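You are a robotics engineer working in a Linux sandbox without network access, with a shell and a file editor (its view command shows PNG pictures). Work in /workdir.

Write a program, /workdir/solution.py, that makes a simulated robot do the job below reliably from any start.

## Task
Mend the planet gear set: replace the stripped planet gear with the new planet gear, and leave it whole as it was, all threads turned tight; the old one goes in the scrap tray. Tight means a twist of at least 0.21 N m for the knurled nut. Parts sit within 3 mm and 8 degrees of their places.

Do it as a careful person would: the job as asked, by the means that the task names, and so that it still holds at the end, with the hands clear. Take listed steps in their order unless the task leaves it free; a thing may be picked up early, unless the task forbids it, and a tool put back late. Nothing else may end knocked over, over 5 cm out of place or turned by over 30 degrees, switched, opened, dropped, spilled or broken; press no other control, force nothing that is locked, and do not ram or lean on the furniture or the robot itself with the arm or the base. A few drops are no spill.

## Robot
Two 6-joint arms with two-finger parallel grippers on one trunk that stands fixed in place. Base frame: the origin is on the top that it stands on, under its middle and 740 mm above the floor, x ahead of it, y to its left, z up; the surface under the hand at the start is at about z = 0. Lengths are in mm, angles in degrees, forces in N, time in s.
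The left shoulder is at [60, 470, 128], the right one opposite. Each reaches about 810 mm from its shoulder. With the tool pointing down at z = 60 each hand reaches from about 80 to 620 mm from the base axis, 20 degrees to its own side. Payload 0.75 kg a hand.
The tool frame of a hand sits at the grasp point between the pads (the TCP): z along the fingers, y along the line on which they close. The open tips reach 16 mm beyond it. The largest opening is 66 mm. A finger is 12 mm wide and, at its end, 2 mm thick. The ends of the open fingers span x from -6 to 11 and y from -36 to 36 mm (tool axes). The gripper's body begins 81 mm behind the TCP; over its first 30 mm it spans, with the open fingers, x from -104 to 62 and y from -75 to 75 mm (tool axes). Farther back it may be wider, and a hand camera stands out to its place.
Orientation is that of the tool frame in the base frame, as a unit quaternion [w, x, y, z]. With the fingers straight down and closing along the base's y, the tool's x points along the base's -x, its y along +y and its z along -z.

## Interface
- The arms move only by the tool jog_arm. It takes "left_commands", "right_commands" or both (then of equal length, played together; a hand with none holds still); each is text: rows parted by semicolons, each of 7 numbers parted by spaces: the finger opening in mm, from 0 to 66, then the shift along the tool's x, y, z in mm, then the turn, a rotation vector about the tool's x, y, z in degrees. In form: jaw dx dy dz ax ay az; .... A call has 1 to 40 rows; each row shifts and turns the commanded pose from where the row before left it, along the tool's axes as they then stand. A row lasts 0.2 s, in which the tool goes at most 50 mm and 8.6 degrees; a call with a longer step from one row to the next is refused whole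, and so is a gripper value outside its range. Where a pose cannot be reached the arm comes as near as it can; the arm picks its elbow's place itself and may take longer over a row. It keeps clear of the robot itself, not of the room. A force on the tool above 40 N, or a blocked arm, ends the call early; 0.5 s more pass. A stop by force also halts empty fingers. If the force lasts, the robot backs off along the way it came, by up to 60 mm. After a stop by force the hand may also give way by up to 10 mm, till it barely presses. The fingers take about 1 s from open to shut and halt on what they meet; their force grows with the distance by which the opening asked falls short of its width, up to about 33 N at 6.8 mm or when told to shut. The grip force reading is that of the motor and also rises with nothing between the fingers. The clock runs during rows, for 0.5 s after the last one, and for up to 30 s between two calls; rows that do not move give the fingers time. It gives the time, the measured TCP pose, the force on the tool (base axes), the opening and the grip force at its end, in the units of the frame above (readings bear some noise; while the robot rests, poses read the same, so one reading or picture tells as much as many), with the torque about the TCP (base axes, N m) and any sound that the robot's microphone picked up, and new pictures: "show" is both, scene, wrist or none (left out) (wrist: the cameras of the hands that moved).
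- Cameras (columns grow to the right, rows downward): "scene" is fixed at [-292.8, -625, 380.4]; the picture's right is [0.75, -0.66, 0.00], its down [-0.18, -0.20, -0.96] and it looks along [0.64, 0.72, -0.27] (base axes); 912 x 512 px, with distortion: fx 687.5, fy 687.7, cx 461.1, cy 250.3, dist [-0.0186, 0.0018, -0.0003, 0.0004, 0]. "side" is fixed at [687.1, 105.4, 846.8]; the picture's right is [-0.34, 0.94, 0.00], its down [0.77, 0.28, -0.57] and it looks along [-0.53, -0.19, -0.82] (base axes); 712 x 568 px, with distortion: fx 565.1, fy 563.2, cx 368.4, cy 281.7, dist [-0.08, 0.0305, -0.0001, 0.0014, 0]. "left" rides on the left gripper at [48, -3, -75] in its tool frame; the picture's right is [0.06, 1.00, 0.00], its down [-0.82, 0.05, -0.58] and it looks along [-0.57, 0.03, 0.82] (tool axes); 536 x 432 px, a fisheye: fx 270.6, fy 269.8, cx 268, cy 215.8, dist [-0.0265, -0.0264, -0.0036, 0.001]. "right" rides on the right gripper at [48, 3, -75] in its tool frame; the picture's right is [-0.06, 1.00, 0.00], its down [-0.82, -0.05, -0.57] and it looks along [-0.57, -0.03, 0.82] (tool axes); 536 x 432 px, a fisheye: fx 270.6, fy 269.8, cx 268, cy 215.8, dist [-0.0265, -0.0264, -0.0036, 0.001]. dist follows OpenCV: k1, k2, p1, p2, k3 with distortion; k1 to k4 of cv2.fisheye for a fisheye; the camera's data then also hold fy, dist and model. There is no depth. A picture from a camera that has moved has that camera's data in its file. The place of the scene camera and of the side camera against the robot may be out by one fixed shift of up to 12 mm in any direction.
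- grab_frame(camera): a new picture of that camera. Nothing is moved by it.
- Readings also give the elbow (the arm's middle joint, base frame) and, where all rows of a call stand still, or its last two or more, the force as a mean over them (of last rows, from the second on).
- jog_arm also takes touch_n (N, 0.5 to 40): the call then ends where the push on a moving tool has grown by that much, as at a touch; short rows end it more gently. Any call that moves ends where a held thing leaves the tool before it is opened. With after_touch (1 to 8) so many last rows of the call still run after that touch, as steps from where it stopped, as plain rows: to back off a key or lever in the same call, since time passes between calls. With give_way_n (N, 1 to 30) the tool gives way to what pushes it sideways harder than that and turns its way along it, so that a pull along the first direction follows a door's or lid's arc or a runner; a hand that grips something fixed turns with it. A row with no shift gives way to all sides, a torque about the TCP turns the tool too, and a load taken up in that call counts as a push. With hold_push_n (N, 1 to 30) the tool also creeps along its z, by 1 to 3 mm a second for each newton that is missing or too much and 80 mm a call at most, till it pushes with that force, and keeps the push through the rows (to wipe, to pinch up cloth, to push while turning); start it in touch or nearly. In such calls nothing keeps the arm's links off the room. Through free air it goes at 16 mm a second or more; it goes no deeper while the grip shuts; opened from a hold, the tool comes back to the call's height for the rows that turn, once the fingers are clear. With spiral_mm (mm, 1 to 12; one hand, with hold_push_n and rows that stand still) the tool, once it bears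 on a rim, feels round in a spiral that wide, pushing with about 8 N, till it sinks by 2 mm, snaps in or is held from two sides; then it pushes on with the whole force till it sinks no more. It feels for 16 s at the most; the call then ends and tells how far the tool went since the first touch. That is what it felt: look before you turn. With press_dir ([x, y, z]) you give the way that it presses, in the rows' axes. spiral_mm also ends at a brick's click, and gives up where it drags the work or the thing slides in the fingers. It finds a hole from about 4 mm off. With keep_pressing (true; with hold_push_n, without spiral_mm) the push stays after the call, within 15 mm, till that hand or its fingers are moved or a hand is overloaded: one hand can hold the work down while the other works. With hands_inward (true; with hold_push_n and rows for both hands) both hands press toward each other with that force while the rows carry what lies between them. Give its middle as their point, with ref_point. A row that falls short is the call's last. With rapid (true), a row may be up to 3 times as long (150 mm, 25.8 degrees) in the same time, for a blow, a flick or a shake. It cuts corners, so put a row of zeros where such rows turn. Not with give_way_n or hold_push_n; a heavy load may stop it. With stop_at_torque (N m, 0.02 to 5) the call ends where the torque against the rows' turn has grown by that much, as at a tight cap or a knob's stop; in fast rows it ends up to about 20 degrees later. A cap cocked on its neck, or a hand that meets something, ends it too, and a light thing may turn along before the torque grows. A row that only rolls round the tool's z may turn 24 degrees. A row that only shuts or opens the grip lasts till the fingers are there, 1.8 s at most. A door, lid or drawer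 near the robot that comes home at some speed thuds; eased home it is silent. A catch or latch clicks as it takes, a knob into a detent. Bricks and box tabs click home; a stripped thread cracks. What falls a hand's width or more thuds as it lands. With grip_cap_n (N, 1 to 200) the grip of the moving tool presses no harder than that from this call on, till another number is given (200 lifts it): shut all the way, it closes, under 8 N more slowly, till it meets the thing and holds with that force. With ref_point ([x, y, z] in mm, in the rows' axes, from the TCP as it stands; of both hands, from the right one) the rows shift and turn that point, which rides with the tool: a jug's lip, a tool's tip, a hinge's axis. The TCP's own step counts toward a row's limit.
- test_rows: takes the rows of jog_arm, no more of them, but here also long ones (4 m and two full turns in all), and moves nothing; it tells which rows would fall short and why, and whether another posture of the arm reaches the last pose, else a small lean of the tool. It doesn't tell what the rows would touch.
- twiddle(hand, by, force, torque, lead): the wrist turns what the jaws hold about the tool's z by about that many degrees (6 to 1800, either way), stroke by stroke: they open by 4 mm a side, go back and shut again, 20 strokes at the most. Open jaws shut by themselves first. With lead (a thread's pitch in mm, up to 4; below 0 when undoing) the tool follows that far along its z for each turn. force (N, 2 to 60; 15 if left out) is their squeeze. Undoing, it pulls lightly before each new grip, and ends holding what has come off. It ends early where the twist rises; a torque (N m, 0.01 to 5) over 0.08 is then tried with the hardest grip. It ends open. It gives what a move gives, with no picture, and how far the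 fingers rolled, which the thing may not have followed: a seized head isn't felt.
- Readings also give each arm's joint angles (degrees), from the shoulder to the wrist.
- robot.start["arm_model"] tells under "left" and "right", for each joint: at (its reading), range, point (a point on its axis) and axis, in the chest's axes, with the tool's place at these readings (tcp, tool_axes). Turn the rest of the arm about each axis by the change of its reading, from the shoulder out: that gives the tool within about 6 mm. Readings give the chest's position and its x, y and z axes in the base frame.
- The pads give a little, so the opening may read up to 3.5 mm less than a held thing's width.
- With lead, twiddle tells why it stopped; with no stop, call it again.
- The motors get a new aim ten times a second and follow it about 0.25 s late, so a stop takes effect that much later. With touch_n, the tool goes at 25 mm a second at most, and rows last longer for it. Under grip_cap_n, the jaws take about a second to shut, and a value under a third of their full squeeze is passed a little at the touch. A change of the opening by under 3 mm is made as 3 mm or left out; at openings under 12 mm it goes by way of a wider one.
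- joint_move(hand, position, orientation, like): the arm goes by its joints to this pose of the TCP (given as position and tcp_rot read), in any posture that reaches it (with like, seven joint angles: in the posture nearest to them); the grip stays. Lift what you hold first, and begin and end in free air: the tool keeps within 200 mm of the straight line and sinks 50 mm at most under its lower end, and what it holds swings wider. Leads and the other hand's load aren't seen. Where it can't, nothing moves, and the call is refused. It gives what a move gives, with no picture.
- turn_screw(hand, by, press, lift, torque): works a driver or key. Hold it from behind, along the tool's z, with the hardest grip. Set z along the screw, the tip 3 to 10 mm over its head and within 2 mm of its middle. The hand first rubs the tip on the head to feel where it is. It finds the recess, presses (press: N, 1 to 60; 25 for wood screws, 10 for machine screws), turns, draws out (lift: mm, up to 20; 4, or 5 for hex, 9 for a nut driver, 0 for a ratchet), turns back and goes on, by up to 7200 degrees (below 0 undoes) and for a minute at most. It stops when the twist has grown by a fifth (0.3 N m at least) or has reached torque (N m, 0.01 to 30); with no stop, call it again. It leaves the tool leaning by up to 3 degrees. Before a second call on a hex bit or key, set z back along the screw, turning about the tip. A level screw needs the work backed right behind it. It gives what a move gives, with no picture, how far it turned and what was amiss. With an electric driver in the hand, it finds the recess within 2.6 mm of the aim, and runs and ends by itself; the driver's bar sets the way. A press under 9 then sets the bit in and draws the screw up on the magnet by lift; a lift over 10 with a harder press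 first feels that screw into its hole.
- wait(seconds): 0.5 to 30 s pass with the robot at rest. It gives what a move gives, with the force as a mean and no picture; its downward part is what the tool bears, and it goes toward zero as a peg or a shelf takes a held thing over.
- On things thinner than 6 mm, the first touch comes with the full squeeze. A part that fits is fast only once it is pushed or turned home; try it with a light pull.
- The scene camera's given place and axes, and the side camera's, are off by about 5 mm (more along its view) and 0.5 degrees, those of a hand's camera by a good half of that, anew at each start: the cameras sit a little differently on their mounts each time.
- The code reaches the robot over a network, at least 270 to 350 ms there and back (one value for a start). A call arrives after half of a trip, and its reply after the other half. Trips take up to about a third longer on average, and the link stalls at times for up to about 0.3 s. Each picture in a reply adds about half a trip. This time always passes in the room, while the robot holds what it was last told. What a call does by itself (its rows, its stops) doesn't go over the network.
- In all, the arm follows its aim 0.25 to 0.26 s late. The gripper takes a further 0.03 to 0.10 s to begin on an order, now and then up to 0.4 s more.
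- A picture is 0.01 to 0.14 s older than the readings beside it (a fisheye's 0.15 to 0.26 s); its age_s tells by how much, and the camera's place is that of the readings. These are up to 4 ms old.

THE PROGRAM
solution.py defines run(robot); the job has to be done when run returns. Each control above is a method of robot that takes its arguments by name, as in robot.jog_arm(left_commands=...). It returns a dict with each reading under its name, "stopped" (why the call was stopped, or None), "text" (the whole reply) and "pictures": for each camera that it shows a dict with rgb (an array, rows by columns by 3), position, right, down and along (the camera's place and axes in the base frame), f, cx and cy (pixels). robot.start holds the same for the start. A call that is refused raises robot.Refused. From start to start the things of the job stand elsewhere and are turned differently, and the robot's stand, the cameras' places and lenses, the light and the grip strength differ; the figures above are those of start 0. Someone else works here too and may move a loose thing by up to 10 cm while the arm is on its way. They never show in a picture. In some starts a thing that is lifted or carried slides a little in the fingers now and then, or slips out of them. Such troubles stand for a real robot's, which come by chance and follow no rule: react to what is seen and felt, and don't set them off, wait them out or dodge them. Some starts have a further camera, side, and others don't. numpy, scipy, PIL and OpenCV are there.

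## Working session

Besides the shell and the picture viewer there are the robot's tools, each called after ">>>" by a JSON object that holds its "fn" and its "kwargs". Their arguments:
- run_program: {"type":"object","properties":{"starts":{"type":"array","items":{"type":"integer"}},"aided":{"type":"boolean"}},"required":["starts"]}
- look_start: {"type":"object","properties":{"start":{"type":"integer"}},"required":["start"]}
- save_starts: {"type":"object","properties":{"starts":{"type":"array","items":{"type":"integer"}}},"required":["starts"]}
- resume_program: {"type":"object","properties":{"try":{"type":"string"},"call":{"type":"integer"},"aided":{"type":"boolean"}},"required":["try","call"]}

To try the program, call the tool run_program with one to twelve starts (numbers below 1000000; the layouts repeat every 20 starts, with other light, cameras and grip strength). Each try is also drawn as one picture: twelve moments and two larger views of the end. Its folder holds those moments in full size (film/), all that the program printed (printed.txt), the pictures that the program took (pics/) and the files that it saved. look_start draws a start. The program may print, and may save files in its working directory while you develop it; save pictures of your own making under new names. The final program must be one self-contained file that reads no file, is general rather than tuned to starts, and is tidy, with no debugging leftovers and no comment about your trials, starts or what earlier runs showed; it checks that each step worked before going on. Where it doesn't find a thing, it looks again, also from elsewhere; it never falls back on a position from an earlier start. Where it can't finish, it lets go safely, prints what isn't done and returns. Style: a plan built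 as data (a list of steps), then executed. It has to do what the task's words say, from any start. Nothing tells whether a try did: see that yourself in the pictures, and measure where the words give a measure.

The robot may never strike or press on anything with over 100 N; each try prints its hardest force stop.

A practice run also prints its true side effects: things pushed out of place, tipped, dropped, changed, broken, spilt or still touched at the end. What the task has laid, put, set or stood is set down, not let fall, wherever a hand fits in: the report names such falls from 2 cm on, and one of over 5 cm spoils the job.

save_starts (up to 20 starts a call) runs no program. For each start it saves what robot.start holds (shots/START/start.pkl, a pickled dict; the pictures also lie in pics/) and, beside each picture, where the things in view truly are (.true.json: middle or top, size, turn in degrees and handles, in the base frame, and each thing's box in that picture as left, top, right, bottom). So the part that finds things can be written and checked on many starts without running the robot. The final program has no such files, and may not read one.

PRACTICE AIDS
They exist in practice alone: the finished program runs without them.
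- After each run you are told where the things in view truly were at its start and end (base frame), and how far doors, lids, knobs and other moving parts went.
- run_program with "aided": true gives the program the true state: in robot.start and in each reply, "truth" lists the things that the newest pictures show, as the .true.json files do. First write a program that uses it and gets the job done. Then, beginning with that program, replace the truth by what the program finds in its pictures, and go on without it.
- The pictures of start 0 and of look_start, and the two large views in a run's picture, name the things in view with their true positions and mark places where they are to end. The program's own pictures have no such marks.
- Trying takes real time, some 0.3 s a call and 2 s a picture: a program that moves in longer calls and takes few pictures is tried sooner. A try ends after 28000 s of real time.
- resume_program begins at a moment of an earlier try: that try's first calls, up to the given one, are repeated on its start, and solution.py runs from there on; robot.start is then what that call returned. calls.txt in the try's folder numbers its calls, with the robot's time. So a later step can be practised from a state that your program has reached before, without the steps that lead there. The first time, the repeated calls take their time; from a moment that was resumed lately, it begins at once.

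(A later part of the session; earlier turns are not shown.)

>>> {"fn": "run_program", "kwargs": {"starts": [180,181,182,183,184,185,186,192,193,194,196,199], "aided": true}}

```text
start 180: the program ran to its end; ended at 189 s after 83 calls; force stops 0; side effects: pg nut is still touched; picture: runs/029_start180/film.png
truly, at the start (base frame, mm): planet gear middle [334.0, -80.0, 53.0], turned -90.0 degrees; planet gear middle [283.0, -51.0, 53.0], turned -90.0 degrees; planet gear middle [134.0, -170.0, 7.0], turned 123.0 degrees; gear retainer middle [308.0, -80.0, 67.0], turned -90.0 degrees; brass collar middle [300.0, -80.0, 78.0], turned -90.0 degrees; knurled nut middle [300.0, -80.0, 89.0], turned -90.0 degrees; stripped planet gear middle [283.0, -110.0, 53.0], turned -90.0 degrees; scrap scrap tray top [280.0, 150.0, 4.0], turned -90.0 degrees; planet carrier middle [300.0, -80.0, 55.0], turned -90.0 degrees; scrap tray middle [280.0, 150.0, 18.0], turned -90.0 degrees; leaflet middle [590.0, 0.0, 133.0], turned -82.0 degrees
truly, at the end (base frame, mm): planet gear middle [334.0, -80.0, 53.0], turned -90.0 degrees; planet gear middle [283.0, -51.0, 53.0], turned -90.0 degrees; planet gear middle [134.0, -170.0, 7.0], turned 123.0 degrees; gear retainer middle [308.0, -80.0, 67.0], turned -90.0 degrees; brass collar middle [300.0, -80.0, 79.0], turned -90.0 degrees; knurled nut middle [299.0, -80.0, 106.0], turned 64.0 degrees; stripped planet gear middle [283.0, -110.0, 53.0], turned -90.0 degrees; scrap scrap tray top [280.0, 150.0, 4.0], turned -90.0 degrees; planet carrier middle [300.0, -80.0, 55.0], turned -90.0 degrees; scrap tray middle [280.0, 150.0, 18.0], turned -90.0 degrees; leaflet middle [590.0, 0.0, 133.0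], turned -82.0 degrees
Traceback (most recent call last):
  File "solution.py", line 1613, in run
    try: _run(r)
         ~~~~^^^
  File "solution.py", line 1537, in run
    if not succeeds(job, step, REMEDIES):
           ~~~~~~~~^^^^^^^^^^^^^^^^^^^^^
  File "solution.py", line 1525, in succeeds
    step.action(job, *step.things)
    ~~~~~~~~~~~^^^^^^^^^^^^^^^^^^^
  File "solution.py", line 1580, in f
    try: r=old(self,*a,**k)
           ~~~^^^^^^^^^^^^^
  File "solution.py", line 1439, in take_off
    self.pick_up(name, self.free_place(name, []))
    ~~~~~~~~~~~~^^^^^^^^^^^^^^^^^^^^^^^^^^^^^^^^^
  File "solution.py", line 1580, in f
    try: r=old(self,*a,**k)
           ~~~^^^^^^^^^^^^^
  File "solution.py", line 1289, in pick_up
    self.unscrew()
    ~~~~~~~~~~~~^^
  File "solution.py", line 1580, in f
    try: r=old(self,*a,**k)
           ~~~^^^^^^^^^^^^^
  File "solution.py", line 1391, in unscrew
    if self.comes_up(raised(start, 8)):
       ~~~~~~~~~~~~~^^^^^^^^^^^^^^^^^^
  File "solution.py", line 1220, in comes_up
    self.ease(goal, pace=4)
    ~~~~~~~~~^^^^^^^^^^^^^^
  File "solution.py", line 1213, in ease
    self.arm.move(goal, pace, free=False)
    ~~~~~~~~~~~~~^^^^^^^^^^^^^^^^^^^^^^^^
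  File "solution.py", line 1585, in f
    if after: after(self,r,*a,**k)
              ~~~~~^^^^^^^^^^^^^^^
TypeError: <lambda>() takes 3 positional arguments but 4 were given

start 181: the program ran to its end; ended at 191 s after 84 calls; force stops 0; side effects: pg nut is still touched; picture: runs/029_start181/film.png
truly, at the start (base frame, mm): planet gear middle [334.0, -80.0, 53.0], turned -90.0 degrees; planet gear middle [283.0, -51.0, 53.0], turned -90.0 degrees; planet gear middle [118.0, -125.0, 7.0], turned 105.0 degrees; gear retainer middle [308.0, -80.0, 67.0], turned -90.0 degrees; brass collar middle [300.0, -80.0, 78.0], turned -90.0 degrees; knurled nut middle [300.0, -80.0, 89.0], turned -90.0 degrees; stripped planet gear middle [283.0, -110.0, 53.0], turned -90.0 degrees; scrap scrap tray top [280.0, 150.0, 4.0], turned -90.0 degrees; leaflet middle [479.0, -208.0, 133.0], turned -92.0 degrees; planet carrier middle [300.0, -80.0, 55.0], turned -90.0 degrees; scrap tray middle [280.0, 150.0, 18.0], turned -90.0 degrees
truly, at the end (base frame, mm): planet gear middle [334.0, -80.0, 53.0], turned -90.0 degrees; planet gear middle [283.0, -51.0, 53.0], turned -90.0 degrees; planet gear middle [118.0, -125.0, 7.0], turned 105.0 degrees; gear retainer middle [308.0, -81.0, 67.0], turned -90.0 degrees; brass collar middle [300.0, -81.0, 79.0], turned -90.0 degrees; knurled nut middle [300.0, -80.0, 105.0], turned 66.0 degrees; stripped planet gear middle [283.0, -110.0, 53.0], turned -90.0 degrees; scrap scrap tray top [280.0, 150.0, 4.0], turned -90.0 degrees; planet carrier middle [300.0, -80.0, 55.0], turned -90.0 degrees; leaflet middle [479.0, -208.0, 133.0], turned -92.0 degrees; scrap tray middle [280.0, 150.0, 18.0],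 turned -90.0 degrees
Traceback (most recent call last):
  File "solution.py", line 1613, in run
    try: _run(r)
         ~~~~^^^
  File "solution.py", line 1537, in run
    if not succeeds(job, step, REMEDIES):
           ~~~~~~~~^^^^^^^^^^^^^^^^^^^^^
  File "solution.py", line 1525, in succeeds
    step.action(job, *step.things)
    ~~~~~~~~~~~^^^^^^^^^^^^^^^^^^^
  File "solution.py", line 1580, in f
    try: r=old(self,*a,**k)
           ~~~^^^^^^^^^^^^^
  File "solution.py", line 1439, in take_off
    self.pick_up(name, self.free_place(name, []))
    ~~~~~~~~~~~~^^^^^^^^^^^^^^^^^^^^^^^^^^^^^^^^^
  File "solution.py", line 1580, in f
    try: r=old(self,*a,**k)
           ~~~^^^^^^^^^^^^^
  File "solution.py", line 1289, in pick_up
    self.unscrew()
    ~~~~~~~~~~~~^^
  File "solution.py", line 1580, in f
    try: r=old(self,*a,**k)
           ~~~^^^^^^^^^^^^^
  File "solution.py", line 1391, in unscrew
    if self.comes_up(raised(start, 8)):
       ~~~~~~~~~~~~~^^^^^^^^^^^^^^^^^^
  File "solution.py", line 1220, in comes_up
    self.ease(goal, pace=4)
    ~~~~~~~~~^^^^^^^^^^^^^^
  File "solution.py", line 1213, in ease
    self.arm.move(goal, pace, free=False)
    ~~~~~~~~~~~~~^^^^^^^^^^^^^^^^^^^^^^^^
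  File "solution.py", line 1585, in f
    if after: after(self,r,*a,**k)
              ~~~~~^^^^^^^^^^^^^^^
TypeError: <lambda>() takes 3 positional arguments but 4 were given

start 182: the program ran to its end; ended at 207 s after 91 calls; force stops 0; side effects: pg nut is still touched; picture: runs/029_start182/film.png
truly, at the start (base frame, mm): planet gear middle [184.0, 20.0, 53.0], turned -90.0 degrees; planet gear middle [133.0, 49.0, 53.0], turned -90.0 degrees; planet gear middle [101.0, -199.0, 7.0], turned -79.0 degrees; gear retainer middle [159.0, 20.0, 67.0], turned -90.0 degrees; brass collar middle [150.0, 20.0, 78.0], turned -90.0 degrees; knurled nut middle [150.0, 20.0, 89.0], turned -90.0 degrees; stripped planet gear middle [133.0, -9.0, 53.0], turned -90.0 degrees; scrap scrap tray top [130.0, 250.0, 4.0], turned -90.0 degrees; leaflet middle [392.0, 66.0, 133.0], turned -92.0 degrees; planet carrier middle [150.0, 20.0, 55.0], turned -90.0 degrees; scrap tray middle [130.0, 250.0, 18.0], turned -90.0 degrees
truly, at the end (base frame, mm): planet gear middle [184.0, 19.0, 53.0], turned -90.0 degrees; planet gear middle [133.0, 49.0, 53.0], turned -90.0 degrees; planet gear middle [101.0, -199.0, 7.0], turned -79.0 degrees; gear retainer middle [159.0, 20.0, 67.0], turned -90.0 degrees; brass collar middle [150.0, 19.0, 79.0], turned -90.0 degrees; knurled nut middle [150.0, 19.0, 107.0], turned 64.0 degrees; stripped planet gear middle [134.0, -10.0, 53.0], turned -90.0 degrees; scrap scrap tray top [130.0, 250.0, 4.0], turned -90.0 degrees; planet carrier middle [150.0, 20.0, 55.0], turned -90.0 degrees; leaflet middle [392.0, 66.0, 133.0], turned -92.0 degrees; scrap tray middle [130.0, 250.0, 18.0], turned -90.0 degrees
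Traceback (most recent call last):
  File "solution.py", line 1613, in run
    try: _run(r)
         ~~~~^^^
  File "solution.py", line 1537, in run
    if not succeeds(job, step, REMEDIES):
           ~~~~~~~~^^^^^^^^^^^^^^^^^^^^^
  File "solution.py", line 1525, in succeeds
    step.action(job, *step.things)
    ~~~~~~~~~~~^^^^^^^^^^^^^^^^^^^
  File "solution.py", line 1580, in f
    try: r=old(self,*a,**k)
           ~~~^^^^^^^^^^^^^
  File "solution.py", line 1439, in take_off
    self.pick_up(name, self.free_place(name, []))
    ~~~~~~~~~~~~^^^^^^^^^^^^^^^^^^^^^^^^^^^^^^^^^
  File "solution.py", line 1580, in f
    try: r=old(self,*a,**k)
           ~~~^^^^^^^^^^^^^
  File "solution.py", line 1289, in pick_up
    self.unscrew()
    ~~~~~~~~~~~~^^
  File "solution.py", line 1580, in f
    try: r=old(self,*a,**k)
           ~~~^^^^^^^^^^^^^
  File "solution.py", line 1391, in unscrew
    if self.comes_up(raised(start, 8)):
       ~~~~~~~~~~~~~^^^^^^^^^^^^^^^^^^
  File "solution.py", line 1220, in comes_up
    self.ease(goal, pace=4)
    ~~~~~~~~~^^^^^^^^^^^^^^
  File "solution.py", line 1213, in ease
    self.arm.move(goal, pace, free=False)
    ~~~~~~~~~~~~~^^^^^^^^^^^^^^^^^^^^^^^^
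  File "solution.py", line 1585, in f
    if after: after(self,r,*a,**k)
              ~~~~~^^^^^^^^^^^^^^^
TypeError: <lambda>() takes 3 positional arguments but 4 were given

start 183: the program ran to its end; ended at 175 s after 76 calls; force stops 0; side effects: pg nut is still touched; picture: runs/029_start183/film.png
truly, at the start (base frame, mm): planet gear middle [184.0, -30.0, 53.0], turned -90.0 degrees; planet gear middle [133.0, -1.0, 53.0], turned -90.0 degrees; planet gear middle [255.0, -15.0, 7.0], turned 180.0 degrees; gear retainer middle [158.0, -30.0, 67.0], turned -90.0 degrees; brass collar middle [150.0, -30.0, 78.0], turned -90.0 degrees; knurled nut middle [150.0, -30.0, 89.0], turned -90.0 degrees; stripped planet gear middle [133.0, -59.0, 53.0], turned -90.0 degrees; scrap scrap tray top [130.0, 200.0, 4.0], turned -90.0 degrees; leaflet middle [447.0, 52.0, 133.0], turned -80.0 degrees; planet carrier middle [150.0, -30.0, 55.0], turned -90.0 degrees; scrap tray middle [130.0, 200.0, 18.0], turned -90.0 degrees
truly, at the end (base frame, mm): planet gear middle [184.0, -30.0, 53.0], turned -90.0 degrees; planet gear middle [133.0, -1.0, 53.0], turned -90.0 degrees; planet gear middle [255.0, -15.0, 7.0], turned 180.0 degrees; gear retainer middle [158.0, -30.0, 67.0], turned -90.0 degrees; brass collar middle [150.0, -30.0, 79.0], turned -90.0 degrees; knurled nut middle [149.0, -32.0, 104.0], turned 64.0 degrees; stripped planet gear middle [133.0, -60.0, 53.0], turned -90.0 degrees; scrap scrap tray top [130.0, 200.0, 4.0], turned -90.0 degrees; planet carrier middle [150.0, -30.0, 55.0], turned -90.0 degrees; scrap tray middle [130.0, 200.0, 18.0], turned -90.0 degrees; leaflet middle [447.0, 52.0, 133.0], turned -80.0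 degrees
Traceback (most recent call last):
  File "solution.py", line 1613, in run
    try: _run(r)
         ~~~~^^^
  File "solution.py", line 1537, in run
    if not succeeds(job, step, REMEDIES):
           ~~~~~~~~^^^^^^^^^^^^^^^^^^^^^
  File "solution.py", line 1525, in succeeds
    step.action(job, *step.things)
    ~~~~~~~~~~~^^^^^^^^^^^^^^^^^^^
  File "solution.py", line 1580, in f
    try: r=old(self,*a,**k)
           ~~~^^^^^^^^^^^^^
  File "solution.py", line 1439, in take_off
    self.pick_up(name, self.free_place(name, []))
    ~~~~~~~~~~~~^^^^^^^^^^^^^^^^^^^^^^^^^^^^^^^^^
  File "solution.py", line 1580, in f
    try: r=old(self,*a,**k)
           ~~~^^^^^^^^^^^^^
  File "solution.py", line 1289, in pick_up
    self.unscrew()
    ~~~~~~~~~~~~^^
  File "solution.py", line 1580, in f
    try: r=old(self,*a,**k)
           ~~~^^^^^^^^^^^^^
  File "solution.py", line 1391, in unscrew
    if self.comes_up(raised(start, 8)):
       ~~~~~~~~~~~~~^^^^^^^^^^^^^^^^^^
  File "solution.py", line 1220, in comes_up
    self.ease(goal, pace=4)
    ~~~~~~~~~^^^^^^^^^^^^^^
  File "solution.py", line 1213, in ease
    self.arm.move(goal, pace, free=False)
    ~~~~~~~~~~~~~^^^^^^^^^^^^^^^^^^^^^^^^
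  File "solution.py", line 1585, in f
    if after: after(self,r,*a,**k)
              ~~~~~^^^^^^^^^^^^^^^
TypeError: <lambda>() takes 3 positional arguments but 4 were given

start 184: the program ran to its end; ended at 196 s after 86 calls; force stops 0; side effects: pg nut is still touched; picture: runs/029_start184/film.png
truly, at the start (base frame, mm): planet gear middle [384.0, -30.0, 53.0], turned -90.0 degrees; planet gear middle [333.0, -1.0, 53.0], turned -90.0 degrees; planet gear middle [356.0, -227.0, 7.0], turned 71.0 degrees; gear retainer middle [358.0, -30.0, 67.0], turned -90.0 degrees; brass collar middle [350.0, -30.0, 78.0], turned -90.0 degrees; knurled nut middle [350.0, -30.0, 89.0], turned -90.0 degrees; stripped planet gear middle [333.0, -60.0, 53.0], turned -90.0 degrees; scrap scrap tray top [330.0, 200.0, 4.0], turned -90.0 degrees; planet carrier middle [350.0, -30.0, 55.0], turned -90.0 degrees; scrap tray middle [330.0, 200.0, 18.0], turned -90.0 degrees; leaflet middle [586.0, -61.0, 133.0], turned -93.0 degrees
truly, at the end (base frame, mm): planet gear middle [384.0, -30.0, 53.0], turned -90.0 degrees; planet gear middle [333.0, -1.0, 53.0], turned -90.0 degrees; planet gear middle [356.0, -227.0, 7.0], turned 71.0 degrees; gear retainer middle [358.0, -30.0, 67.0], turned -90.0 degrees; brass collar middle [350.0, -30.0, 79.0], turned -89.0 degrees; knurled nut middle [350.0, -31.0, 107.0], turned 64.0 degrees; stripped planet gear middle [333.0, -60.0, 53.0], turned -90.0 degrees; scrap scrap tray top [330.0, 200.0, 4.0], turned -90.0 degrees; planet carrier middle [350.0, -30.0, 55.0], turned -90.0 degrees; leaflet middle [586.0, -61.0, 133.0], turned -93.0 degrees; scrap tray middle [330.0, 200.0, 18.0], turned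 -90.0 degrees
Traceback (most recent call last):
  File "solution.py", line 1613, in run
    try: _run(r)
         ~~~~^^^
  File "solution.py", line 1537, in run
    if not succeeds(job, step, REMEDIES):
           ~~~~~~~~^^^^^^^^^^^^^^^^^^^^^
  File "solution.py", line 1525, in succeeds
    step.action(job, *step.things)
    ~~~~~~~~~~~^^^^^^^^^^^^^^^^^^^
  File "solution.py", line 1580, in f
    try: r=old(self,*a,**k)
           ~~~^^^^^^^^^^^^^
  File "solution.py", line 1439, in take_off
    self.pick_up(name, self.free_place(name, []))
    ~~~~~~~~~~~~^^^^^^^^^^^^^^^^^^^^^^^^^^^^^^^^^
  File "solution.py", line 1580, in f
    try: r=old(self,*a,**k)
           ~~~^^^^^^^^^^^^^
  File "solution.py", line 1289, in pick_up
    self.unscrew()
    ~~~~~~~~~~~~^^
  File "solution.py", line 1580, in f
    try: r=old(self,*a,**k)
           ~~~^^^^^^^^^^^^^
  File "solution.py", line 1391, in unscrew
    if self.comes_up(raised(start, 8)):
       ~~~~~~~~~~~~~^^^^^^^^^^^^^^^^^^
  File "solution.py", line 1220, in comes_up
    self.ease(goal, pace=4)
    ~~~~~~~~~^^^^^^^^^^^^^^
  File "solution.py", line 1213, in ease
    self.arm.move(goal, pace, free=False)
    ~~~~~~~~~~~~~^^^^^^^^^^^^^^^^^^^^^^^^
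  File "solution.py", line 1585, in f
    if after: after(self,r,*a,**k)
              ~~~~~^^^^^^^^^^^^^^^
TypeError: <lambda>() takes 3 positional arguments but 4 were given

start 185: the program ran to its end; ended at 217 s after 93 calls; force stops 0; side effects: pg nut is still touched; picture: runs/029_start185/film.png
truly, at the start (base frame, mm): planet gear middle [184.0, 20.0, 53.0], turned -90.0 degrees; planet gear middle [133.0, 49.0, 53.0], turned -90.0 degrees; planet gear middle [215.0, -110.0, 7.0], turned -74.0 degrees; gear retainer middle [159.0, 20.0, 67.0], turned -90.0 degrees; brass collar middle [150.0, 20.0, 78.0], turned -90.0 degrees; knurled nut middle [150.0, 20.0, 89.0], turned -90.0 degrees; stripped planet gear middle [133.0, -9.0, 53.0], turned -90.0 degrees; scrap scrap tray top [130.0, 250.0, 4.0], turned -90.0 degrees; leaflet middle [443.0, 71.0, 133.0], turned -100.0 degrees; planet carrier middle [150.0, 20.0, 55.0], turned -90.0 degrees; scrap tray middle [130.0, 250.0, 18.0], turned -90.0 degrees
truly, at the end (base frame, mm): planet gear middle [184.0, 20.0, 53.0], turned -90.0 degrees; planet gear middle [133.0, 49.0, 53.0], turned -90.0 degrees; planet gear middle [215.0, -110.0, 7.0], turned -74.0 degrees; gear retainer middle [159.0, 19.0, 67.0], turned -90.0 degrees; brass collar middle [150.0, 19.0, 79.0], turned -90.0 degrees; knurled nut middle [150.0, 20.0, 106.0], turned 59.0 degrees; stripped planet gear middle [133.0, -10.0, 53.0], turned -90.0 degrees; scrap scrap tray top [130.0, 250.0, 4.0], turned -90.0 degrees; planet carrier middle [150.0, 20.0, 55.0], turned -90.0 degrees; scrap tray middle [130.0, 250.0, 18.0], turned -90.0 degrees; leaflet middle [443.0, 71.0, 133.0], turned -100.0 degrees
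Traceback (most recent call last):
  File "solution.py", line 1613, in run
    try: _run(r)
         ~~~~^^^
  File "solution.py", line 1537, in run
    if not succeeds(job, step, REMEDIES):
           ~~~~~~~~^^^^^^^^^^^^^^^^^^^^^
  File "solution.py", line 1525, in succeeds
    step.action(job, *step.things)
    ~~~~~~~~~~~^^^^^^^^^^^^^^^^^^^
  File "solution.py", line 1580, in f
    try: r=old(self,*a,**k)
           ~~~^^^^^^^^^^^^^
  File "solution.py", line 1439, in take_off
    self.pick_up(name, self.free_place(name, []))
    ~~~~~~~~~~~~^^^^^^^^^^^^^^^^^^^^^^^^^^^^^^^^^
  File "solution.py", line 1580, in f
    try: r=old(self,*a,**k)
           ~~~^^^^^^^^^^^^^
  File "solution.py", line 1289, in pick_up
    self.unscrew()
    ~~~~~~~~~~~~^^
  File "solution.py", line 1580, in f
    try: r=old(self,*a,**k)
           ~~~^^^^^^^^^^^^^
  File "solution.py", line 1391, in unscrew
    if self.comes_up(raised(start, 8)):
       ~~~~~~~~~~~~~^^^^^^^^^^^^^^^^^^
  File "solution.py", line 1220, in comes_up
    self.ease(goal, pace=4)
    ~~~~~~~~~^^^^^^^^^^^^^^
  File "solution.py", line 1213, in ease
    self.arm.move(goal, pace, free=False)
    ~~~~~~~~~~~~~^^^^^^^^^^^^^^^^^^^^^^^^
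  File "solution.py", line 1585, in f
    if after: after(self,r,*a,**k)
              ~~~~~^^^^^^^^^^^^^^^
TypeError: <lambda>() takes 3 positional arguments but 4 were given

start 186: the program ran to its end; ended at 214 s after 94 calls; force stops 0; side effects: pg nut is still touched; picture: runs/029_start186/film.png
truly, at the start (base frame, mm): planet gear middle [184.0, 20.0, 53.0], turned -90.0 degrees; planet gear middle [133.0, 49.0, 53.0], turned -90.0 degrees; planet gear middle [258.0, -247.0, 7.0], turned 96.0 degrees; gear retainer middle [159.0, 20.0, 67.0], turned -90.0 degrees; brass collar middle [150.0, 20.0, 78.0], turned -90.0 degrees; knurled nut middle [150.0, 20.0, 89.0], turned -90.0 degrees; stripped planet gear middle [133.0, -9.0, 53.0], turned -90.0 degrees; scrap scrap tray top [130.0, 250.0, 4.0], turned -90.0 degrees; leaflet middle [353.0, 97.0, 133.0], turned -82.0 degrees; planet carrier middle [150.0, 20.0, 55.0], turned -90.0 degrees; scrap tray middle [130.0, 250.0, 18.0], turned -90.0 degrees
truly, at the end (base frame, mm): planet gear middle [184.0, 20.0, 53.0], turned -90.0 degrees; planet gear middle [133.0, 49.0, 53.0], turned -90.0 degrees; planet gear middle [258.0, -247.0, 7.0], turned 96.0 degrees; gear retainer middle [159.0, 19.0, 67.0], turned -90.0 degrees; brass collar middle [150.0, 19.0, 79.0], turned -90.0 degrees; knurled nut middle [150.0, 19.0, 107.0], turned 60.0 degrees; stripped planet gear middle [133.0, -10.0, 53.0], turned -90.0 degrees; scrap scrap tray top [130.0, 250.0, 4.0], turned -90.0 degrees; planet carrier middle [150.0, 20.0, 55.0], turned -90.0 degrees; leaflet middle [353.0, 97.0, 133.0], turned -82.0 degrees; scrap tray middle [130.0, 250.0, 18.0], turned -90.0 degrees
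Traceback (most recent call last):
  File "solution.py", line 1613, in run
    try: _run(r)
         ~~~~^^^
  File "solution.py", line 1537, in run
    if not succeeds(job, step, REMEDIES):
           ~~~~~~~~^^^^^^^^^^^^^^^^^^^^^
  File "solution.py", line 1525, in succeeds
    step.action(job, *step.things)
    ~~~~~~~~~~~^^^^^^^^^^^^^^^^^^^
  File "solution.py", line 1580, in f
    try: r=old(self,*a,**k)
           ~~~^^^^^^^^^^^^^
  File "solution.py", line 1439, in take_off
    self.pick_up(name, self.free_place(name, []))
    ~~~~~~~~~~~~^^^^^^^^^^^^^^^^^^^^^^^^^^^^^^^^^
  File "solution.py", line 1580, in f
    try: r=old(self,*a,**k)
           ~~~^^^^^^^^^^^^^
  File "solution.py", line 1289, in pick_up
    self.unscrew()
    ~~~~~~~~~~~~^^
  File "solution.py", line 1580, in f
    try: r=old(self,*a,**k)
           ~~~^^^^^^^^^^^^^
  File "solution.py", line 1391, in unscrew
    if self.comes_up(raised(start, 8)):
       ~~~~~~~~~~~~~^^^^^^^^^^^^^^^^^^
  File "solution.py", line 1220, in comes_up
    self.ease(goal, pace=4)
    ~~~~~~~~~^^^^^^^^^^^^^^
  File "solution.py", line 1213, in ease
    self.arm.move(goal, pace, free=False)
    ~~~~~~~~~~~~~^^^^^^^^^^^^^^^^^^^^^^^^
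  File "solution.py", line 1585, in f
    if after: after(self,r,*a,**k)
              ~~~~~^^^^^^^^^^^^^^^
TypeError: <lambda>() takes 3 positional arguments but 4 were given

start 192: the program ran to its end; ended at 187 s after 82 calls; force stops 0; side effects: pg nut is still touched; picture: runs/029_start192/film.png
truly, at the start (base frame, mm): planet gear middle [284.0, -130.0, 53.0], turned -90.0 degrees; planet gear middle [233.0, -101.0, 53.0], turned -90.0 degrees; planet gear middle [377.0, -55.0, 7.0], turned -69.0 degrees; gear retainer middle [258.0, -130.0, 67.0], turned -90.0 degrees; brass collar middle [250.0, -130.0, 78.0], turned -90.0 degrees; knurled nut middle [250.0, -130.0, 89.0], turned -90.0 degrees; stripped planet gear middle [233.0, -159.0, 53.0], turned -90.0 degrees; scrap scrap tray top [230.0, 100.0, 4.0], turned -90.0 degrees; planet carrier middle [250.0, -130.0, 55.0], turned -90.0 degrees; leaflet middle [554.0, -80.0, 133.0], turned -83.0 degrees; scrap tray middle [230.0, 100.0, 18.0], turned -90.0 degrees
truly, at the end (base frame, mm): planet gear middle [284.0, -130.0, 53.0], turned -90.0 degrees; planet gear middle [233.0, -101.0, 53.0], turned -90.0 degrees; planet gear middle [377.0, -55.0, 7.0], turned -69.0 degrees; gear retainer middle [258.0, -130.0, 67.0], turned -90.0 degrees; brass collar middle [250.0, -130.0, 79.0], turned -89.0 degrees; knurled nut middle [250.0, -129.0, 106.0], turned 66.0 degrees; stripped planet gear middle [233.0, -160.0, 53.0], turned -90.0 degrees; scrap scrap tray top [230.0, 100.0, 4.0], turned -90.0 degrees; planet carrier middle [250.0, -130.0, 55.0], turned -90.0 degrees; scrap tray middle [230.0, 100.0, 18.0], turned -90.0 degrees; leaflet middle [554.0, -80.0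, 133.0], turned -83.0 degrees
Traceback (most recent call last):
  File "solution.py", line 1613, in run
    try: _run(r)
         ~~~~^^^
  File "solution.py", line 1537, in run
    if not succeeds(job, step, REMEDIES):
           ~~~~~~~~^^^^^^^^^^^^^^^^^^^^^
  File "solution.py", line 1525, in succeeds
    step.action(job, *step.things)
    ~~~~~~~~~~~^^^^^^^^^^^^^^^^^^^
  File "solution.py", line 1580, in f
    try: r=old(self,*a,**k)
           ~~~^^^^^^^^^^^^^
  File "solution.py", line 1439, in take_off
    self.pick_up(name, self.free_place(name, []))
    ~~~~~~~~~~~~^^^^^^^^^^^^^^^^^^^^^^^^^^^^^^^^^
  File "solution.py", line 1580, in f
    try: r=old(self,*a,**k)
           ~~~^^^^^^^^^^^^^
  File "solution.py", line 1289, in pick_up
    self.unscrew()
    ~~~~~~~~~~~~^^
  File "solution.py", line 1580, in f
    try: r=old(self,*a,**k)
           ~~~^^^^^^^^^^^^^
  File "solution.py", line 1391, in unscrew
    if self.comes_up(raised(start, 8)):
       ~~~~~~~~~~~~~^^^^^^^^^^^^^^^^^^
  File "solution.py", line 1220, in comes_up
    self.ease(goal, pace=4)
    ~~~~~~~~~^^^^^^^^^^^^^^
  File "solution.py", line 1213, in ease
    self.arm.move(goal, pace, free=False)
    ~~~~~~~~~~~~~^^^^^^^^^^^^^^^^^^^^^^^^
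  File "solution.py", line 1585, in f
    if after: after(self,r,*a,**k)
              ~~~~~^^^^^^^^^^^^^^^
TypeError: <lambda>() takes 3 positional arguments but 4 were given

start 193: the program ran to its end; ended at 197 s after 84 calls; force stops 0; side effects: pg nut is still touched; picture: runs/029_start193/film.png
truly, at the start (base frame, mm): planet gear middle [234.0, -30.0, 53.0], turned -90.0 degrees; planet gear middle [183.0, -1.0, 53.0], turned -90.0 degrees; planet gear middle [266.0, -191.0, 7.0], turned -92.0 degrees; gear retainer middle [208.0, -30.0, 67.0], turned -90.0 degrees; brass collar middle [200.0, -30.0, 78.0], turned -90.0 degrees; knurled nut middle [200.0, -30.0, 89.0], turned -90.0 degrees; stripped planet gear middle [183.0, -59.0, 53.0], turned -90.0 degrees; scrap scrap tray top [180.0, 200.0, 4.0], turned -90.0 degrees; leaflet middle [467.0, -111.0, 133.0], turned -86.0 degrees; planet carrier middle [200.0, -30.0, 55.0], turned -90.0 degrees; scrap tray middle [180.0, 200.0, 18.0], turned -90.0 degrees
truly, at the end (base frame, mm): planet gear middle [234.0, -30.0, 53.0], turned -89.0 degrees; planet gear middle [183.0, -1.0, 53.0], turned -89.0 degrees; planet gear middle [266.0, -191.0, 7.0], turned -92.0 degrees; gear retainer middle [209.0, -30.0, 67.0], turned -89.0 degrees; brass collar middle [200.0, -30.0, 79.0], turned -89.0 degrees; knurled nut middle [200.0, -30.0, 104.0], turned 65.0 degrees; stripped planet gear middle [183.0, -60.0, 53.0], turned -89.0 degrees; scrap scrap tray top [180.0, 200.0, 4.0], turned -90.0 degrees; planet carrier middle [200.0, -30.0, 55.0], turned -89.0 degrees; scrap tray middle [180.0, 200.0, 18.0], turned -90.0 degrees; leaflet middle [467.0, -111.0, 133.0], turned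 -86.0 degrees
Traceback (most recent call last):
  File "solution.py", line 1613, in run
    try: _run(r)
         ~~~~^^^
  File "solution.py", line 1537, in run
    if not succeeds(job, step, REMEDIES):
           ~~~~~~~~^^^^^^^^^^^^^^^^^^^^^
  File "solution.py", line 1525, in succeeds
    step.action(job, *step.things)
    ~~~~~~~~~~~^^^^^^^^^^^^^^^^^^^
  File "solution.py", line 1580, in f
    try: r=old(self,*a,**k)
           ~~~^^^^^^^^^^^^^
  File "solution.py", line 1439, in take_off
    self.pick_up(name, self.free_place(name, []))
    ~~~~~~~~~~~~^^^^^^^^^^^^^^^^^^^^^^^^^^^^^^^^^
  File "solution.py", line 1580, in f
    try: r=old(self,*a,**k)
           ~~~^^^^^^^^^^^^^
  File "solution.py", line 1289, in pick_up
    self.unscrew()
    ~~~~~~~~~~~~^^
  File "solution.py", line 1580, in f
    try: r=old(self,*a,**k)
           ~~~^^^^^^^^^^^^^
  File "solution.py", line 1391, in unscrew
    if self.comes_up(raised(start, 8)):
       ~~~~~~~~~~~~~^^^^^^^^^^^^^^^^^^
  File "solution.py", line 1220, in comes_up
    self.ease(goal, pace=4)
    ~~~~~~~~~^^^^^^^^^^^^^^
  File "solution.py", line 1213, in ease
    self.arm.move(goal, pace, free=False)
    ~~~~~~~~~~~~~^^^^^^^^^^^^^^^^^^^^^^^^
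  File "solution.py", line 1585, in f
    if after: after(self,r,*a,**k)
              ~~~~~^^^^^^^^^^^^^^^
TypeError: <lambda>() takes 3 positional arguments but 4 were given

start 194: the program ran to its end; ended at 215 s after 95 calls; force stops 0; side effects: pg nut is still touched; picture: runs/029_start194/film.png
truly, at the start (base frame, mm): planet gear middle [334.0, 20.0, 53.0], turned -90.0 degrees; planet gear middle [283.0, 49.0, 53.0], turned -90.0 degrees; planet gear middle [241.0, -248.0, 7.0], turned -58.0 degrees; gear retainer middle [309.0, 20.0, 67.0], turned -90.0 degrees; brass collar middle [300.0, 20.0, 78.0], turned -90.0 degrees; knurled nut middle [300.0, 20.0, 89.0], turned -90.0 degrees; stripped planet gear middle [283.0, -10.0, 53.0], turned -90.0 degrees; scrap scrap tray top [280.0, 250.0, 4.0], turned -90.0 degrees; planet carrier middle [300.0, 20.0, 55.0], turned -90.0 degrees; scrap tray middle [280.0, 250.0, 18.0], turned -90.0 degrees; leaflet middle [548.0, 7.0, 133.0], turned -89.0 degrees
truly, at the end (base frame, mm): planet gear middle [334.0, 20.0, 53.0], turned -90.0 degrees; planet gear middle [283.0, 49.0, 53.0], turned -89.0 degrees; planet gear middle [241.0, -248.0, 7.0], turned -58.0 degrees; gear retainer middle [309.0, 20.0, 67.0], turned -89.0 degrees; brass collar middle [300.0, 20.0, 79.0], turned -89.0 degrees; knurled nut middle [300.0, 21.0, 105.0], turned 63.0 degrees; stripped planet gear middle [283.0, -10.0, 53.0], turned -89.0 degrees; scrap scrap tray top [280.0, 250.0, 4.0], turned -90.0 degrees; planet carrier middle [300.0, 20.0, 55.0], turned -89.0 degrees; leaflet middle [548.0, 7.0, 133.0], turned -89.0 degrees; scrap tray middle [280.0, 250.0, 18.0], turned -90.0 degrees
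Traceback (most recent call last):
  File "solution.py", line 1613, in run
    try: _run(r)
         ~~~~^^^
  File "solution.py", line 1537, in run
    if not succeeds(job, step, REMEDIES):
           ~~~~~~~~^^^^^^^^^^^^^^^^^^^^^
  File "solution.py", line 1525, in succeeds
    step.action(job, *step.things)
    ~~~~~~~~~~~^^^^^^^^^^^^^^^^^^^
  File "solution.py", line 1580, in f
    try: r=old(self,*a,**k)
           ~~~^^^^^^^^^^^^^
  File "solution.py", line 1439, in take_off
    self.pick_up(name, self.free_place(name, []))
    ~~~~~~~~~~~~^^^^^^^^^^^^^^^^^^^^^^^^^^^^^^^^^
  File "solution.py", line 1580, in f
    try: r=old(self,*a,**k)
           ~~~^^^^^^^^^^^^^
  File "solution.py", line 1289, in pick_up
    self.unscrew()
    ~~~~~~~~~~~~^^
  File "solution.py", line 1580, in f
    try: r=old(self,*a,**k)
           ~~~^^^^^^^^^^^^^
  File "solution.py", line 1391, in unscrew
    if self.comes_up(raised(start, 8)):
       ~~~~~~~~~~~~~^^^^^^^^^^^^^^^^^^
  File "solution.py", line 1220, in comes_up
    self.ease(goal, pace=4)
    ~~~~~~~~~^^^^^^^^^^^^^^
  File "solution.py", line 1213, in ease
    self.arm.move(goal, pace, free=False)
    ~~~~~~~~~~~~~^^^^^^^^^^^^^^^^^^^^^^^^
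  File "solution.py", line 1585, in f
    if after: after(self,r,*a,**k)
              ~~~~~^^^^^^^^^^^^^^^
TypeError: <lambda>() takes 3 positional arguments but 4 were given

start 196: the program ran to its end; ended at 206 s after 87 calls; force stops 0; side effects: pg nut is still touched; picture: runs/029_start196/film.png
truly, at the start (base frame, mm): planet gear middle [234.0, 20.0, 53.0], turned -90.0 degrees; planet gear middle [183.0, 49.0, 53.0], turned -90.0 degrees; planet gear middle [227.0, 129.0, 7.0], turned 64.0 degrees; gear retainer middle [209.0, 20.0, 67.0], turned -90.0 degrees; brass collar middle [200.0, 20.0, 78.0], turned -90.0 degrees; knurled nut middle [200.0, 20.0, 89.0], turned -90.0 degrees; stripped planet gear middle [183.0, -9.0, 53.0], turned -90.0 degrees; scrap scrap tray top [180.0, 250.0, 4.0], turned -90.0 degrees; leaflet middle [451.0, -34.0, 133.0], turned -90.0 degrees; planet carrier middle [200.0, 20.0, 55.0], turned -90.0 degrees; scrap tray middle [180.0, 250.0, 18.0], turned -90.0 degrees
truly, at the end (base frame, mm): planet gear middle [234.0, 19.0, 53.0], turned -90.0 degrees; planet gear middle [183.0, 49.0, 53.0], turned -90.0 degrees; planet gear middle [227.0, 129.0, 7.0], turned 64.0 degrees; gear retainer middle [209.0, 19.0, 67.0], turned -90.0 degrees; brass collar middle [200.0, 19.0, 79.0], turned -90.0 degrees; knurled nut middle [200.0, 19.0, 107.0], turned 64.0 degrees; stripped planet gear middle [183.0, -10.0, 53.0], turned -90.0 degrees; scrap scrap tray top [180.0, 250.0, 4.0], turned -90.0 degrees; planet carrier middle [200.0, 20.0, 55.0], turned -90.0 degrees; scrap tray middle [180.0, 250.0, 18.0], turned -90.0 degrees; leaflet middle [451.0, -34.0, 133.0], turned -90.0 degrees
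Traceback (most recent call last):
  File "solution.py", line 1613, in run
    try: _run(r)
         ~~~~^^^
  File "solution.py", line 1537, in run
    if not succeeds(job, step, REMEDIES):
           ~~~~~~~~^^^^^^^^^^^^^^^^^^^^^
  File "solution.py", line 1525, in succeeds
    step.action(job, *step.things)
    ~~~~~~~~~~~^^^^^^^^^^^^^^^^^^^
  File "solution.py", line 1580, in f
    try: r=old(self,*a,**k)
           ~~~^^^^^^^^^^^^^
  File "solution.py", line 1439, in take_off
    self.pick_up(name, self.free_place(name, []))
    ~~~~~~~~~~~~^^^^^^^^^^^^^^^^^^^^^^^^^^^^^^^^^
  File "solution.py", line 1580, in f
    try: r=old(self,*a,**k)
           ~~~^^^^^^^^^^^^^
  File "solution.py", line 1289, in pick_up
    self.unscrew()
    ~~~~~~~~~~~~^^
  File "solution.py", line 1580, in f
    try: r=old(self,*a,**k)
           ~~~^^^^^^^^^^^^^
  File "solution.py", line 1391, in unscrew
    if self.comes_up(raised(start, 8)):
       ~~~~~~~~~~~~~^^^^^^^^^^^^^^^^^^
  File "solution.py", line 1220, in comes_up
    self.ease(goal, pace=4)
    ~~~~~~~~~^^^^^^^^^^^^^^
  File "solution.py", line 1213, in ease
    self.arm.move(goal, pace, free=False)
    ~~~~~~~~~~~~~^^^^^^^^^^^^^^^^^^^^^^^^
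  File "solution.py", line 1585, in f
    if after: after(self,r,*a,**k)
              ~~~~~^^^^^^^^^^^^^^^
TypeError: <lambda>() takes 3 positional arguments but 4 were given

start 199: the program ran to its end; ended at 188 s after 82 calls; force stops 0; side effects: pg nut is still touched; picture: runs/029_start199/film.png
truly, at the start (base frame, mm): planet gear middle [184.0, -80.0, 53.0], turned -90.0 degrees; planet gear middle [133.0, -51.0, 53.0], turned -90.0 degrees; planet gear middle [277.0, -253.0, 7.0], turned 21.0 degrees; gear retainer middle [158.0, -80.0, 67.0], turned -90.0 degrees; brass collar middle [150.0, -80.0, 78.0], turned -90.0 degrees; knurled nut middle [150.0, -80.0, 89.0], turned -90.0 degrees; stripped planet gear middle [133.0, -109.0, 53.0], turned -90.0 degrees; scrap scrap tray top [130.0, 150.0, 4.0], turned -90.0 degrees; leaflet middle [443.0, -140.0, 133.0], turned -85.0 degrees; planet carrier middle [150.0, -80.0, 55.0], turned -90.0 degrees
truly, at the end (base frame, mm): planet gear middle [184.0, -80.0, 53.0], turned -90.0 degrees; planet gear middle [133.0, -51.0, 53.0], turned -90.0 degrees; planet gear middle [277.0, -253.0, 7.0], turned 21.0 degrees; gear retainer middle [159.0, -80.0, 67.0], turned -90.0 degrees; brass collar middle [150.0, -81.0, 79.0], turned -90.0 degrees; knurled nut middle [150.0, -81.0, 105.0], turned 65.0 degrees; stripped planet gear middle [133.0, -110.0, 53.0], turned -90.0 degrees; scrap scrap tray top [130.0, 150.0, 4.0], turned -90.0 degrees; planet carrier middle [150.0, -80.0, 55.0], turned -90.0 degrees; scrap tray middle [130.0, 150.0, 18.0], turned -90.0 degrees; leaflet middle [443.0, -140.0, 133.0], turned -85.0 degrees
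Traceback (most recent call last):
  File "solution.py", line 1613, in run
    try: _run(r)
         ~~~~^^^
  File "solution.py", line 1537, in run
    if not succeeds(job, step, REMEDIES):
           ~~~~~~~~^^^^^^^^^^^^^^^^^^^^^
  File "solution.py", line 1525, in succeeds
    step.action(job, *step.things)
    ~~~~~~~~~~~^^^^^^^^^^^^^^^^^^^
  File "solution.py", line 1580, in f
    try: r=old(self,*a,**k)
           ~~~^^^^^^^^^^^^^
  File "solution.py", line 1439, in take_off
    self.pick_up(name, self.free_place(name, []))
    ~~~~~~~~~~~~^^^^^^^^^^^^^^^^^^^^^^^^^^^^^^^^^
  File "solution.py", line 1580, in f
    try: r=old(self,*a,**k)
           ~~~^^^^^^^^^^^^^
  File "solution.py", line 1289, in pick_up
    self.unscrew()
    ~~~~~~~~~~~~^^
  File "solution.py", line 1580, in f
    try: r=old(self,*a,**k)
           ~~~^^^^^^^^^^^^^
  File "solution.py", line 1391, in unscrew
    if self.comes_up(raised(start, 8)):
       ~~~~~~~~~~~~~^^^^^^^^^^^^^^^^^^
  File "solution.py", line 1220, in comes_up
    self.ease(goal, pace=4)
    ~~~~~~~~~^^^^^^^^^^^^^^
  File "solution.py", line 1213, in ease
    self.arm.move(goal, pace, free=False)
    ~~~~~~~~~~~~~^^^^^^^^^^^^^^^^^^^^^^^^
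  File "solution.py", line 1585, in f
    if after: after(self,r,*a,**k)
              ~~~~~^^^^^^^^^^^^^^^
TypeError: <lambda>() takes 3 positional arguments but 4 were given
```

```bash
cd /workdir && cat build.sh && cat dev/rec.py && cat dev/x_slip.py && wc -l src/*
```

```text
cd /workdir; cat src/a_geom.py src/b_model.py src/c_vision.py src/d_arm.py src/e_job.py dev/rec.py $1 > solution.py


import pickle, traceback, functools
np.set_printoptions(suppress=True,linewidth=200,precision=1)
TN={'nut':'knurled nut','collar':'brass collar','retainer':'gear retainer','old gear':'stripped planet gear','new gear':'planet gear','tray':'scrap tray','gear set':'planet carrier'}
LOG=open('trace.txt','w')
class G: job=None;rec=None;shots=[];depth=0;c=np.zeros(3);part='nut'
def say(*a): print(len(G.rec.log),' '*G.depth+' '.join(' '.join(str(x).split()) for x in a),file=LOG,flush=True)
class Rec:
    def __init__(s,robot): s._r=robot;s.start=robot.start;s.Refused=robot.Refused;s.log=[]
    def __getattr__(s,n):
        def f(**k):
            try: r=getattr(s._r,n)(**k)
            except s.Refused as e:
                s.log.append((n,k,{}));say('REFUSED',n,e);raise
            s.log.append((n,k,r))
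            extra=[l for l in r['text'].split('\n') if not l.startswith(('left_','right_','chest','time_s','taken','right joints','left joints','stops so far','every row is in'))]
            if extra: say('##',n,extra)
            return r
        return f
def rel(p):
    j=G.job
    return p[:3,3]-(j.poses['carrier'][:3,3] if 'carrier' in j.poses else 0)
def tr(n):
    T=[t for t in next((l[2]['truth'] for l in G.rec.log[::-1] if l[2].get('truth')),[]) if t['name']==TN.get(n)]
    if n=='new gear': T=[t for t in T if min(norm(np.array(t['centre'])-G.c-[*PINS[k],53]) for k in (0,1))>4]
    return ' '.join(f"T{np.array(t['centre'])-G.c} y{t['yaw']:.0f} t{t['tilt']} f{t['foot_top_z'][0]:.0f}" for t in T)
def state():
    a=G.job.arm
    if not a: return ''
    return f"{a.hand[0]}{rel(a.pose)} y{yaw_of(a.pose):.0f} t{tilt_of(a.pose):.1f} o{a.opening} g{a.reply[a.hand+'_gripper_force']:.0f} F{np.array(a.reply[a.hand+'_contact_force']).round()} q{a.twist:.2f}"
def hook(cls,name,after=None,nest=False):
    old=getattr(cls,name)
    @functools.wraps(old)
    def f(self,*a,**k):
        if nest:
            say('>',name,*[x for x in a if isinstance(x,str)],'t=%.0f'%next((l[2]['time_s'] for l in G.rec.log[::-1] if 'time_s' in l[2]),0));G.depth+=1
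            if a and isinstance(a[0],str): G.part=a[0]
        try: r=old(self,*a,**k)
        except Trouble as e:
            if nest: say('TROUBLE',name,e,state(),tr(G.part))
            raise
        finally: G.depth-=nest
        if after: after(self,r,*a,**k)
        return r
    setattr(cls,name,f)
def after_look(j,v,*a,**k):
    f=getattr(j,'fit',None);j.fit=None
    G.shots.append(dict(call=len(G.rec.log),cam=v.pose,tool=j.arm.pose,opening=j.arm.opening,poses=dict(j.poses),mounted=set(j.mounted),load=j.load,hand=j.arm.hand,seats=dict(j.seats),hold=j.hold,first=j.first_hold))
    if f: say('look',gap(j.arm.pose,G.before),f'{f.support:.2f}',f.count)
_look=Job.look
def look(j,*a,**k): G.before=j.arm.pose;return _look(j,*a,**k)
Job.look=look
hook(Job,'look',after_look)
hook(Job,'spot',lambda j,r,n,v,*a:say('spot',n,r,*([rel(j.poses[n]),round(yaw_of(j.poses[n])),round(tilt_of(j.poses[n]))] if r else []),tr(n)))
hook(Job,'height_on_pin',lambda j,r,n,v:say('onpin',n,r is not None,gap(j.pinfit[0].pose,j.seats[n]),f'{j.pinfit[0].support:.2f} {j.pinfit[0].count} l{j.pinfit[1]:.2f}',tr(n)))
hook(Job,'watch_load',lambda j,r,v:say('load',gap(inv(j.arm.pose)@j.loadfit.pose,j.first_hold),rel(j.loadfit.pose),f'{j.loadfit.support:.2f}',j.loadfit.count,tr(j.load)))
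hook(Arm,'move',lambda a,r,g,**k:say('move' if k.get('free',True) else 'push',state(),'miss',gap(a.pose,g)[:3],tr(G.job.load)))
hook(Arm,'roll',lambda a,r,ang,*x,**k:say('roll',round(ang),r,state(),tr('nut')))
hook(Arm,'set_jaw',lambda a,r,o:say('jaw',round(o),state(),tr(G.part)))
for n in 'survey take_off scrap put_on screw_on tighten withdraw unload release pick_up lay_down slide_on unscrew run_down find'.split(): hook(Job,n,nest=n!='find')
PLAN=[s._replace(action=getattr(Job,s.action.__name__)) for s in PLAN]
REMEDIES=[s._replace(action=getattr(Job,s.action.__name__)) for s in REMEDIES]
_init=Job.__init__
def init(j,r): G.job=j;_init(j,r)
Job.__init__=init
_run=run
def run(robot):
    r=G.rec=Rec(robot)
    for t in robot.start.get('truth') or []:
        if t['name'] in ('planet carrier','knurled nut'): G.c=np.array(t['centre'])*[1,1,0]
    try: _run(r)
    except Exception: print(traceback.format_exc());say(traceback.format_exc())
    pickle.dump((robot.start,r.log),open('log.pkl','wb'));pickle.dump(G.shots,open('shots.pkl','wb'))
    cv2.imwrite('map.png',np.clip(G.job.bench.heights(G.job.scene(),0)*2+30*~G.job.bench.bare,0,255).astype(np.uint8)[::-1,::-1])

class S: load=None;left=None;n=0;rng=None
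_play=Arm.play
def play(a,aims,rest=1,**o):
    j=G.job
    if S.rng is None: S.rng=np.random.default_rng(int(j.robot.start['pictures']['scene']['f']*100))
    if j.load!=S.load:
        S.load=j.load;S.left=S.rng.uniform(20,230) if j.load and S.n<3 and S.rng.random()<.4 else None
    if S.left is not None and a.jaw==0:
        d=np.cumsum([norm(p[:3,3]-q[:3,3]) for p,q in zip([aims[0],*aims],aims)])
        if d[-1]>S.left:
            k=int(np.argmax(d>S.left));S.left=None;S.n+=1
            rows=list(a.commands((aims+aims[-1:]*3)[:k+3]).values())[0].split('; ')
            rows=[(str(PARTS[j.load].width+5)+' '+r.split(' ',1)[1]) if i>=k else r for i,r in enumerate(rows)]+['0 0 0 0 0 0 0']*3
            for i in range(0,len(rows),40): a.note(a.robot.jog_arm(**{a.hand+'_commands':'; '.join(rows[i:i+40])}))
            a.aim=None
            print('DROP',j.load,len(G.rec.log),rel(a.pose).round(),tr(j.load))
            raise Trouble('test')
        S.left-=d[-1]
    return _play(a,aims,rest,**o)
Arm.play=play
  107 src/a_geom.py
  188 src/b_model.py
  281 src/c_vision.py
  251 src/d_arm.py
  714 src/e_job.py
 1541 total
```

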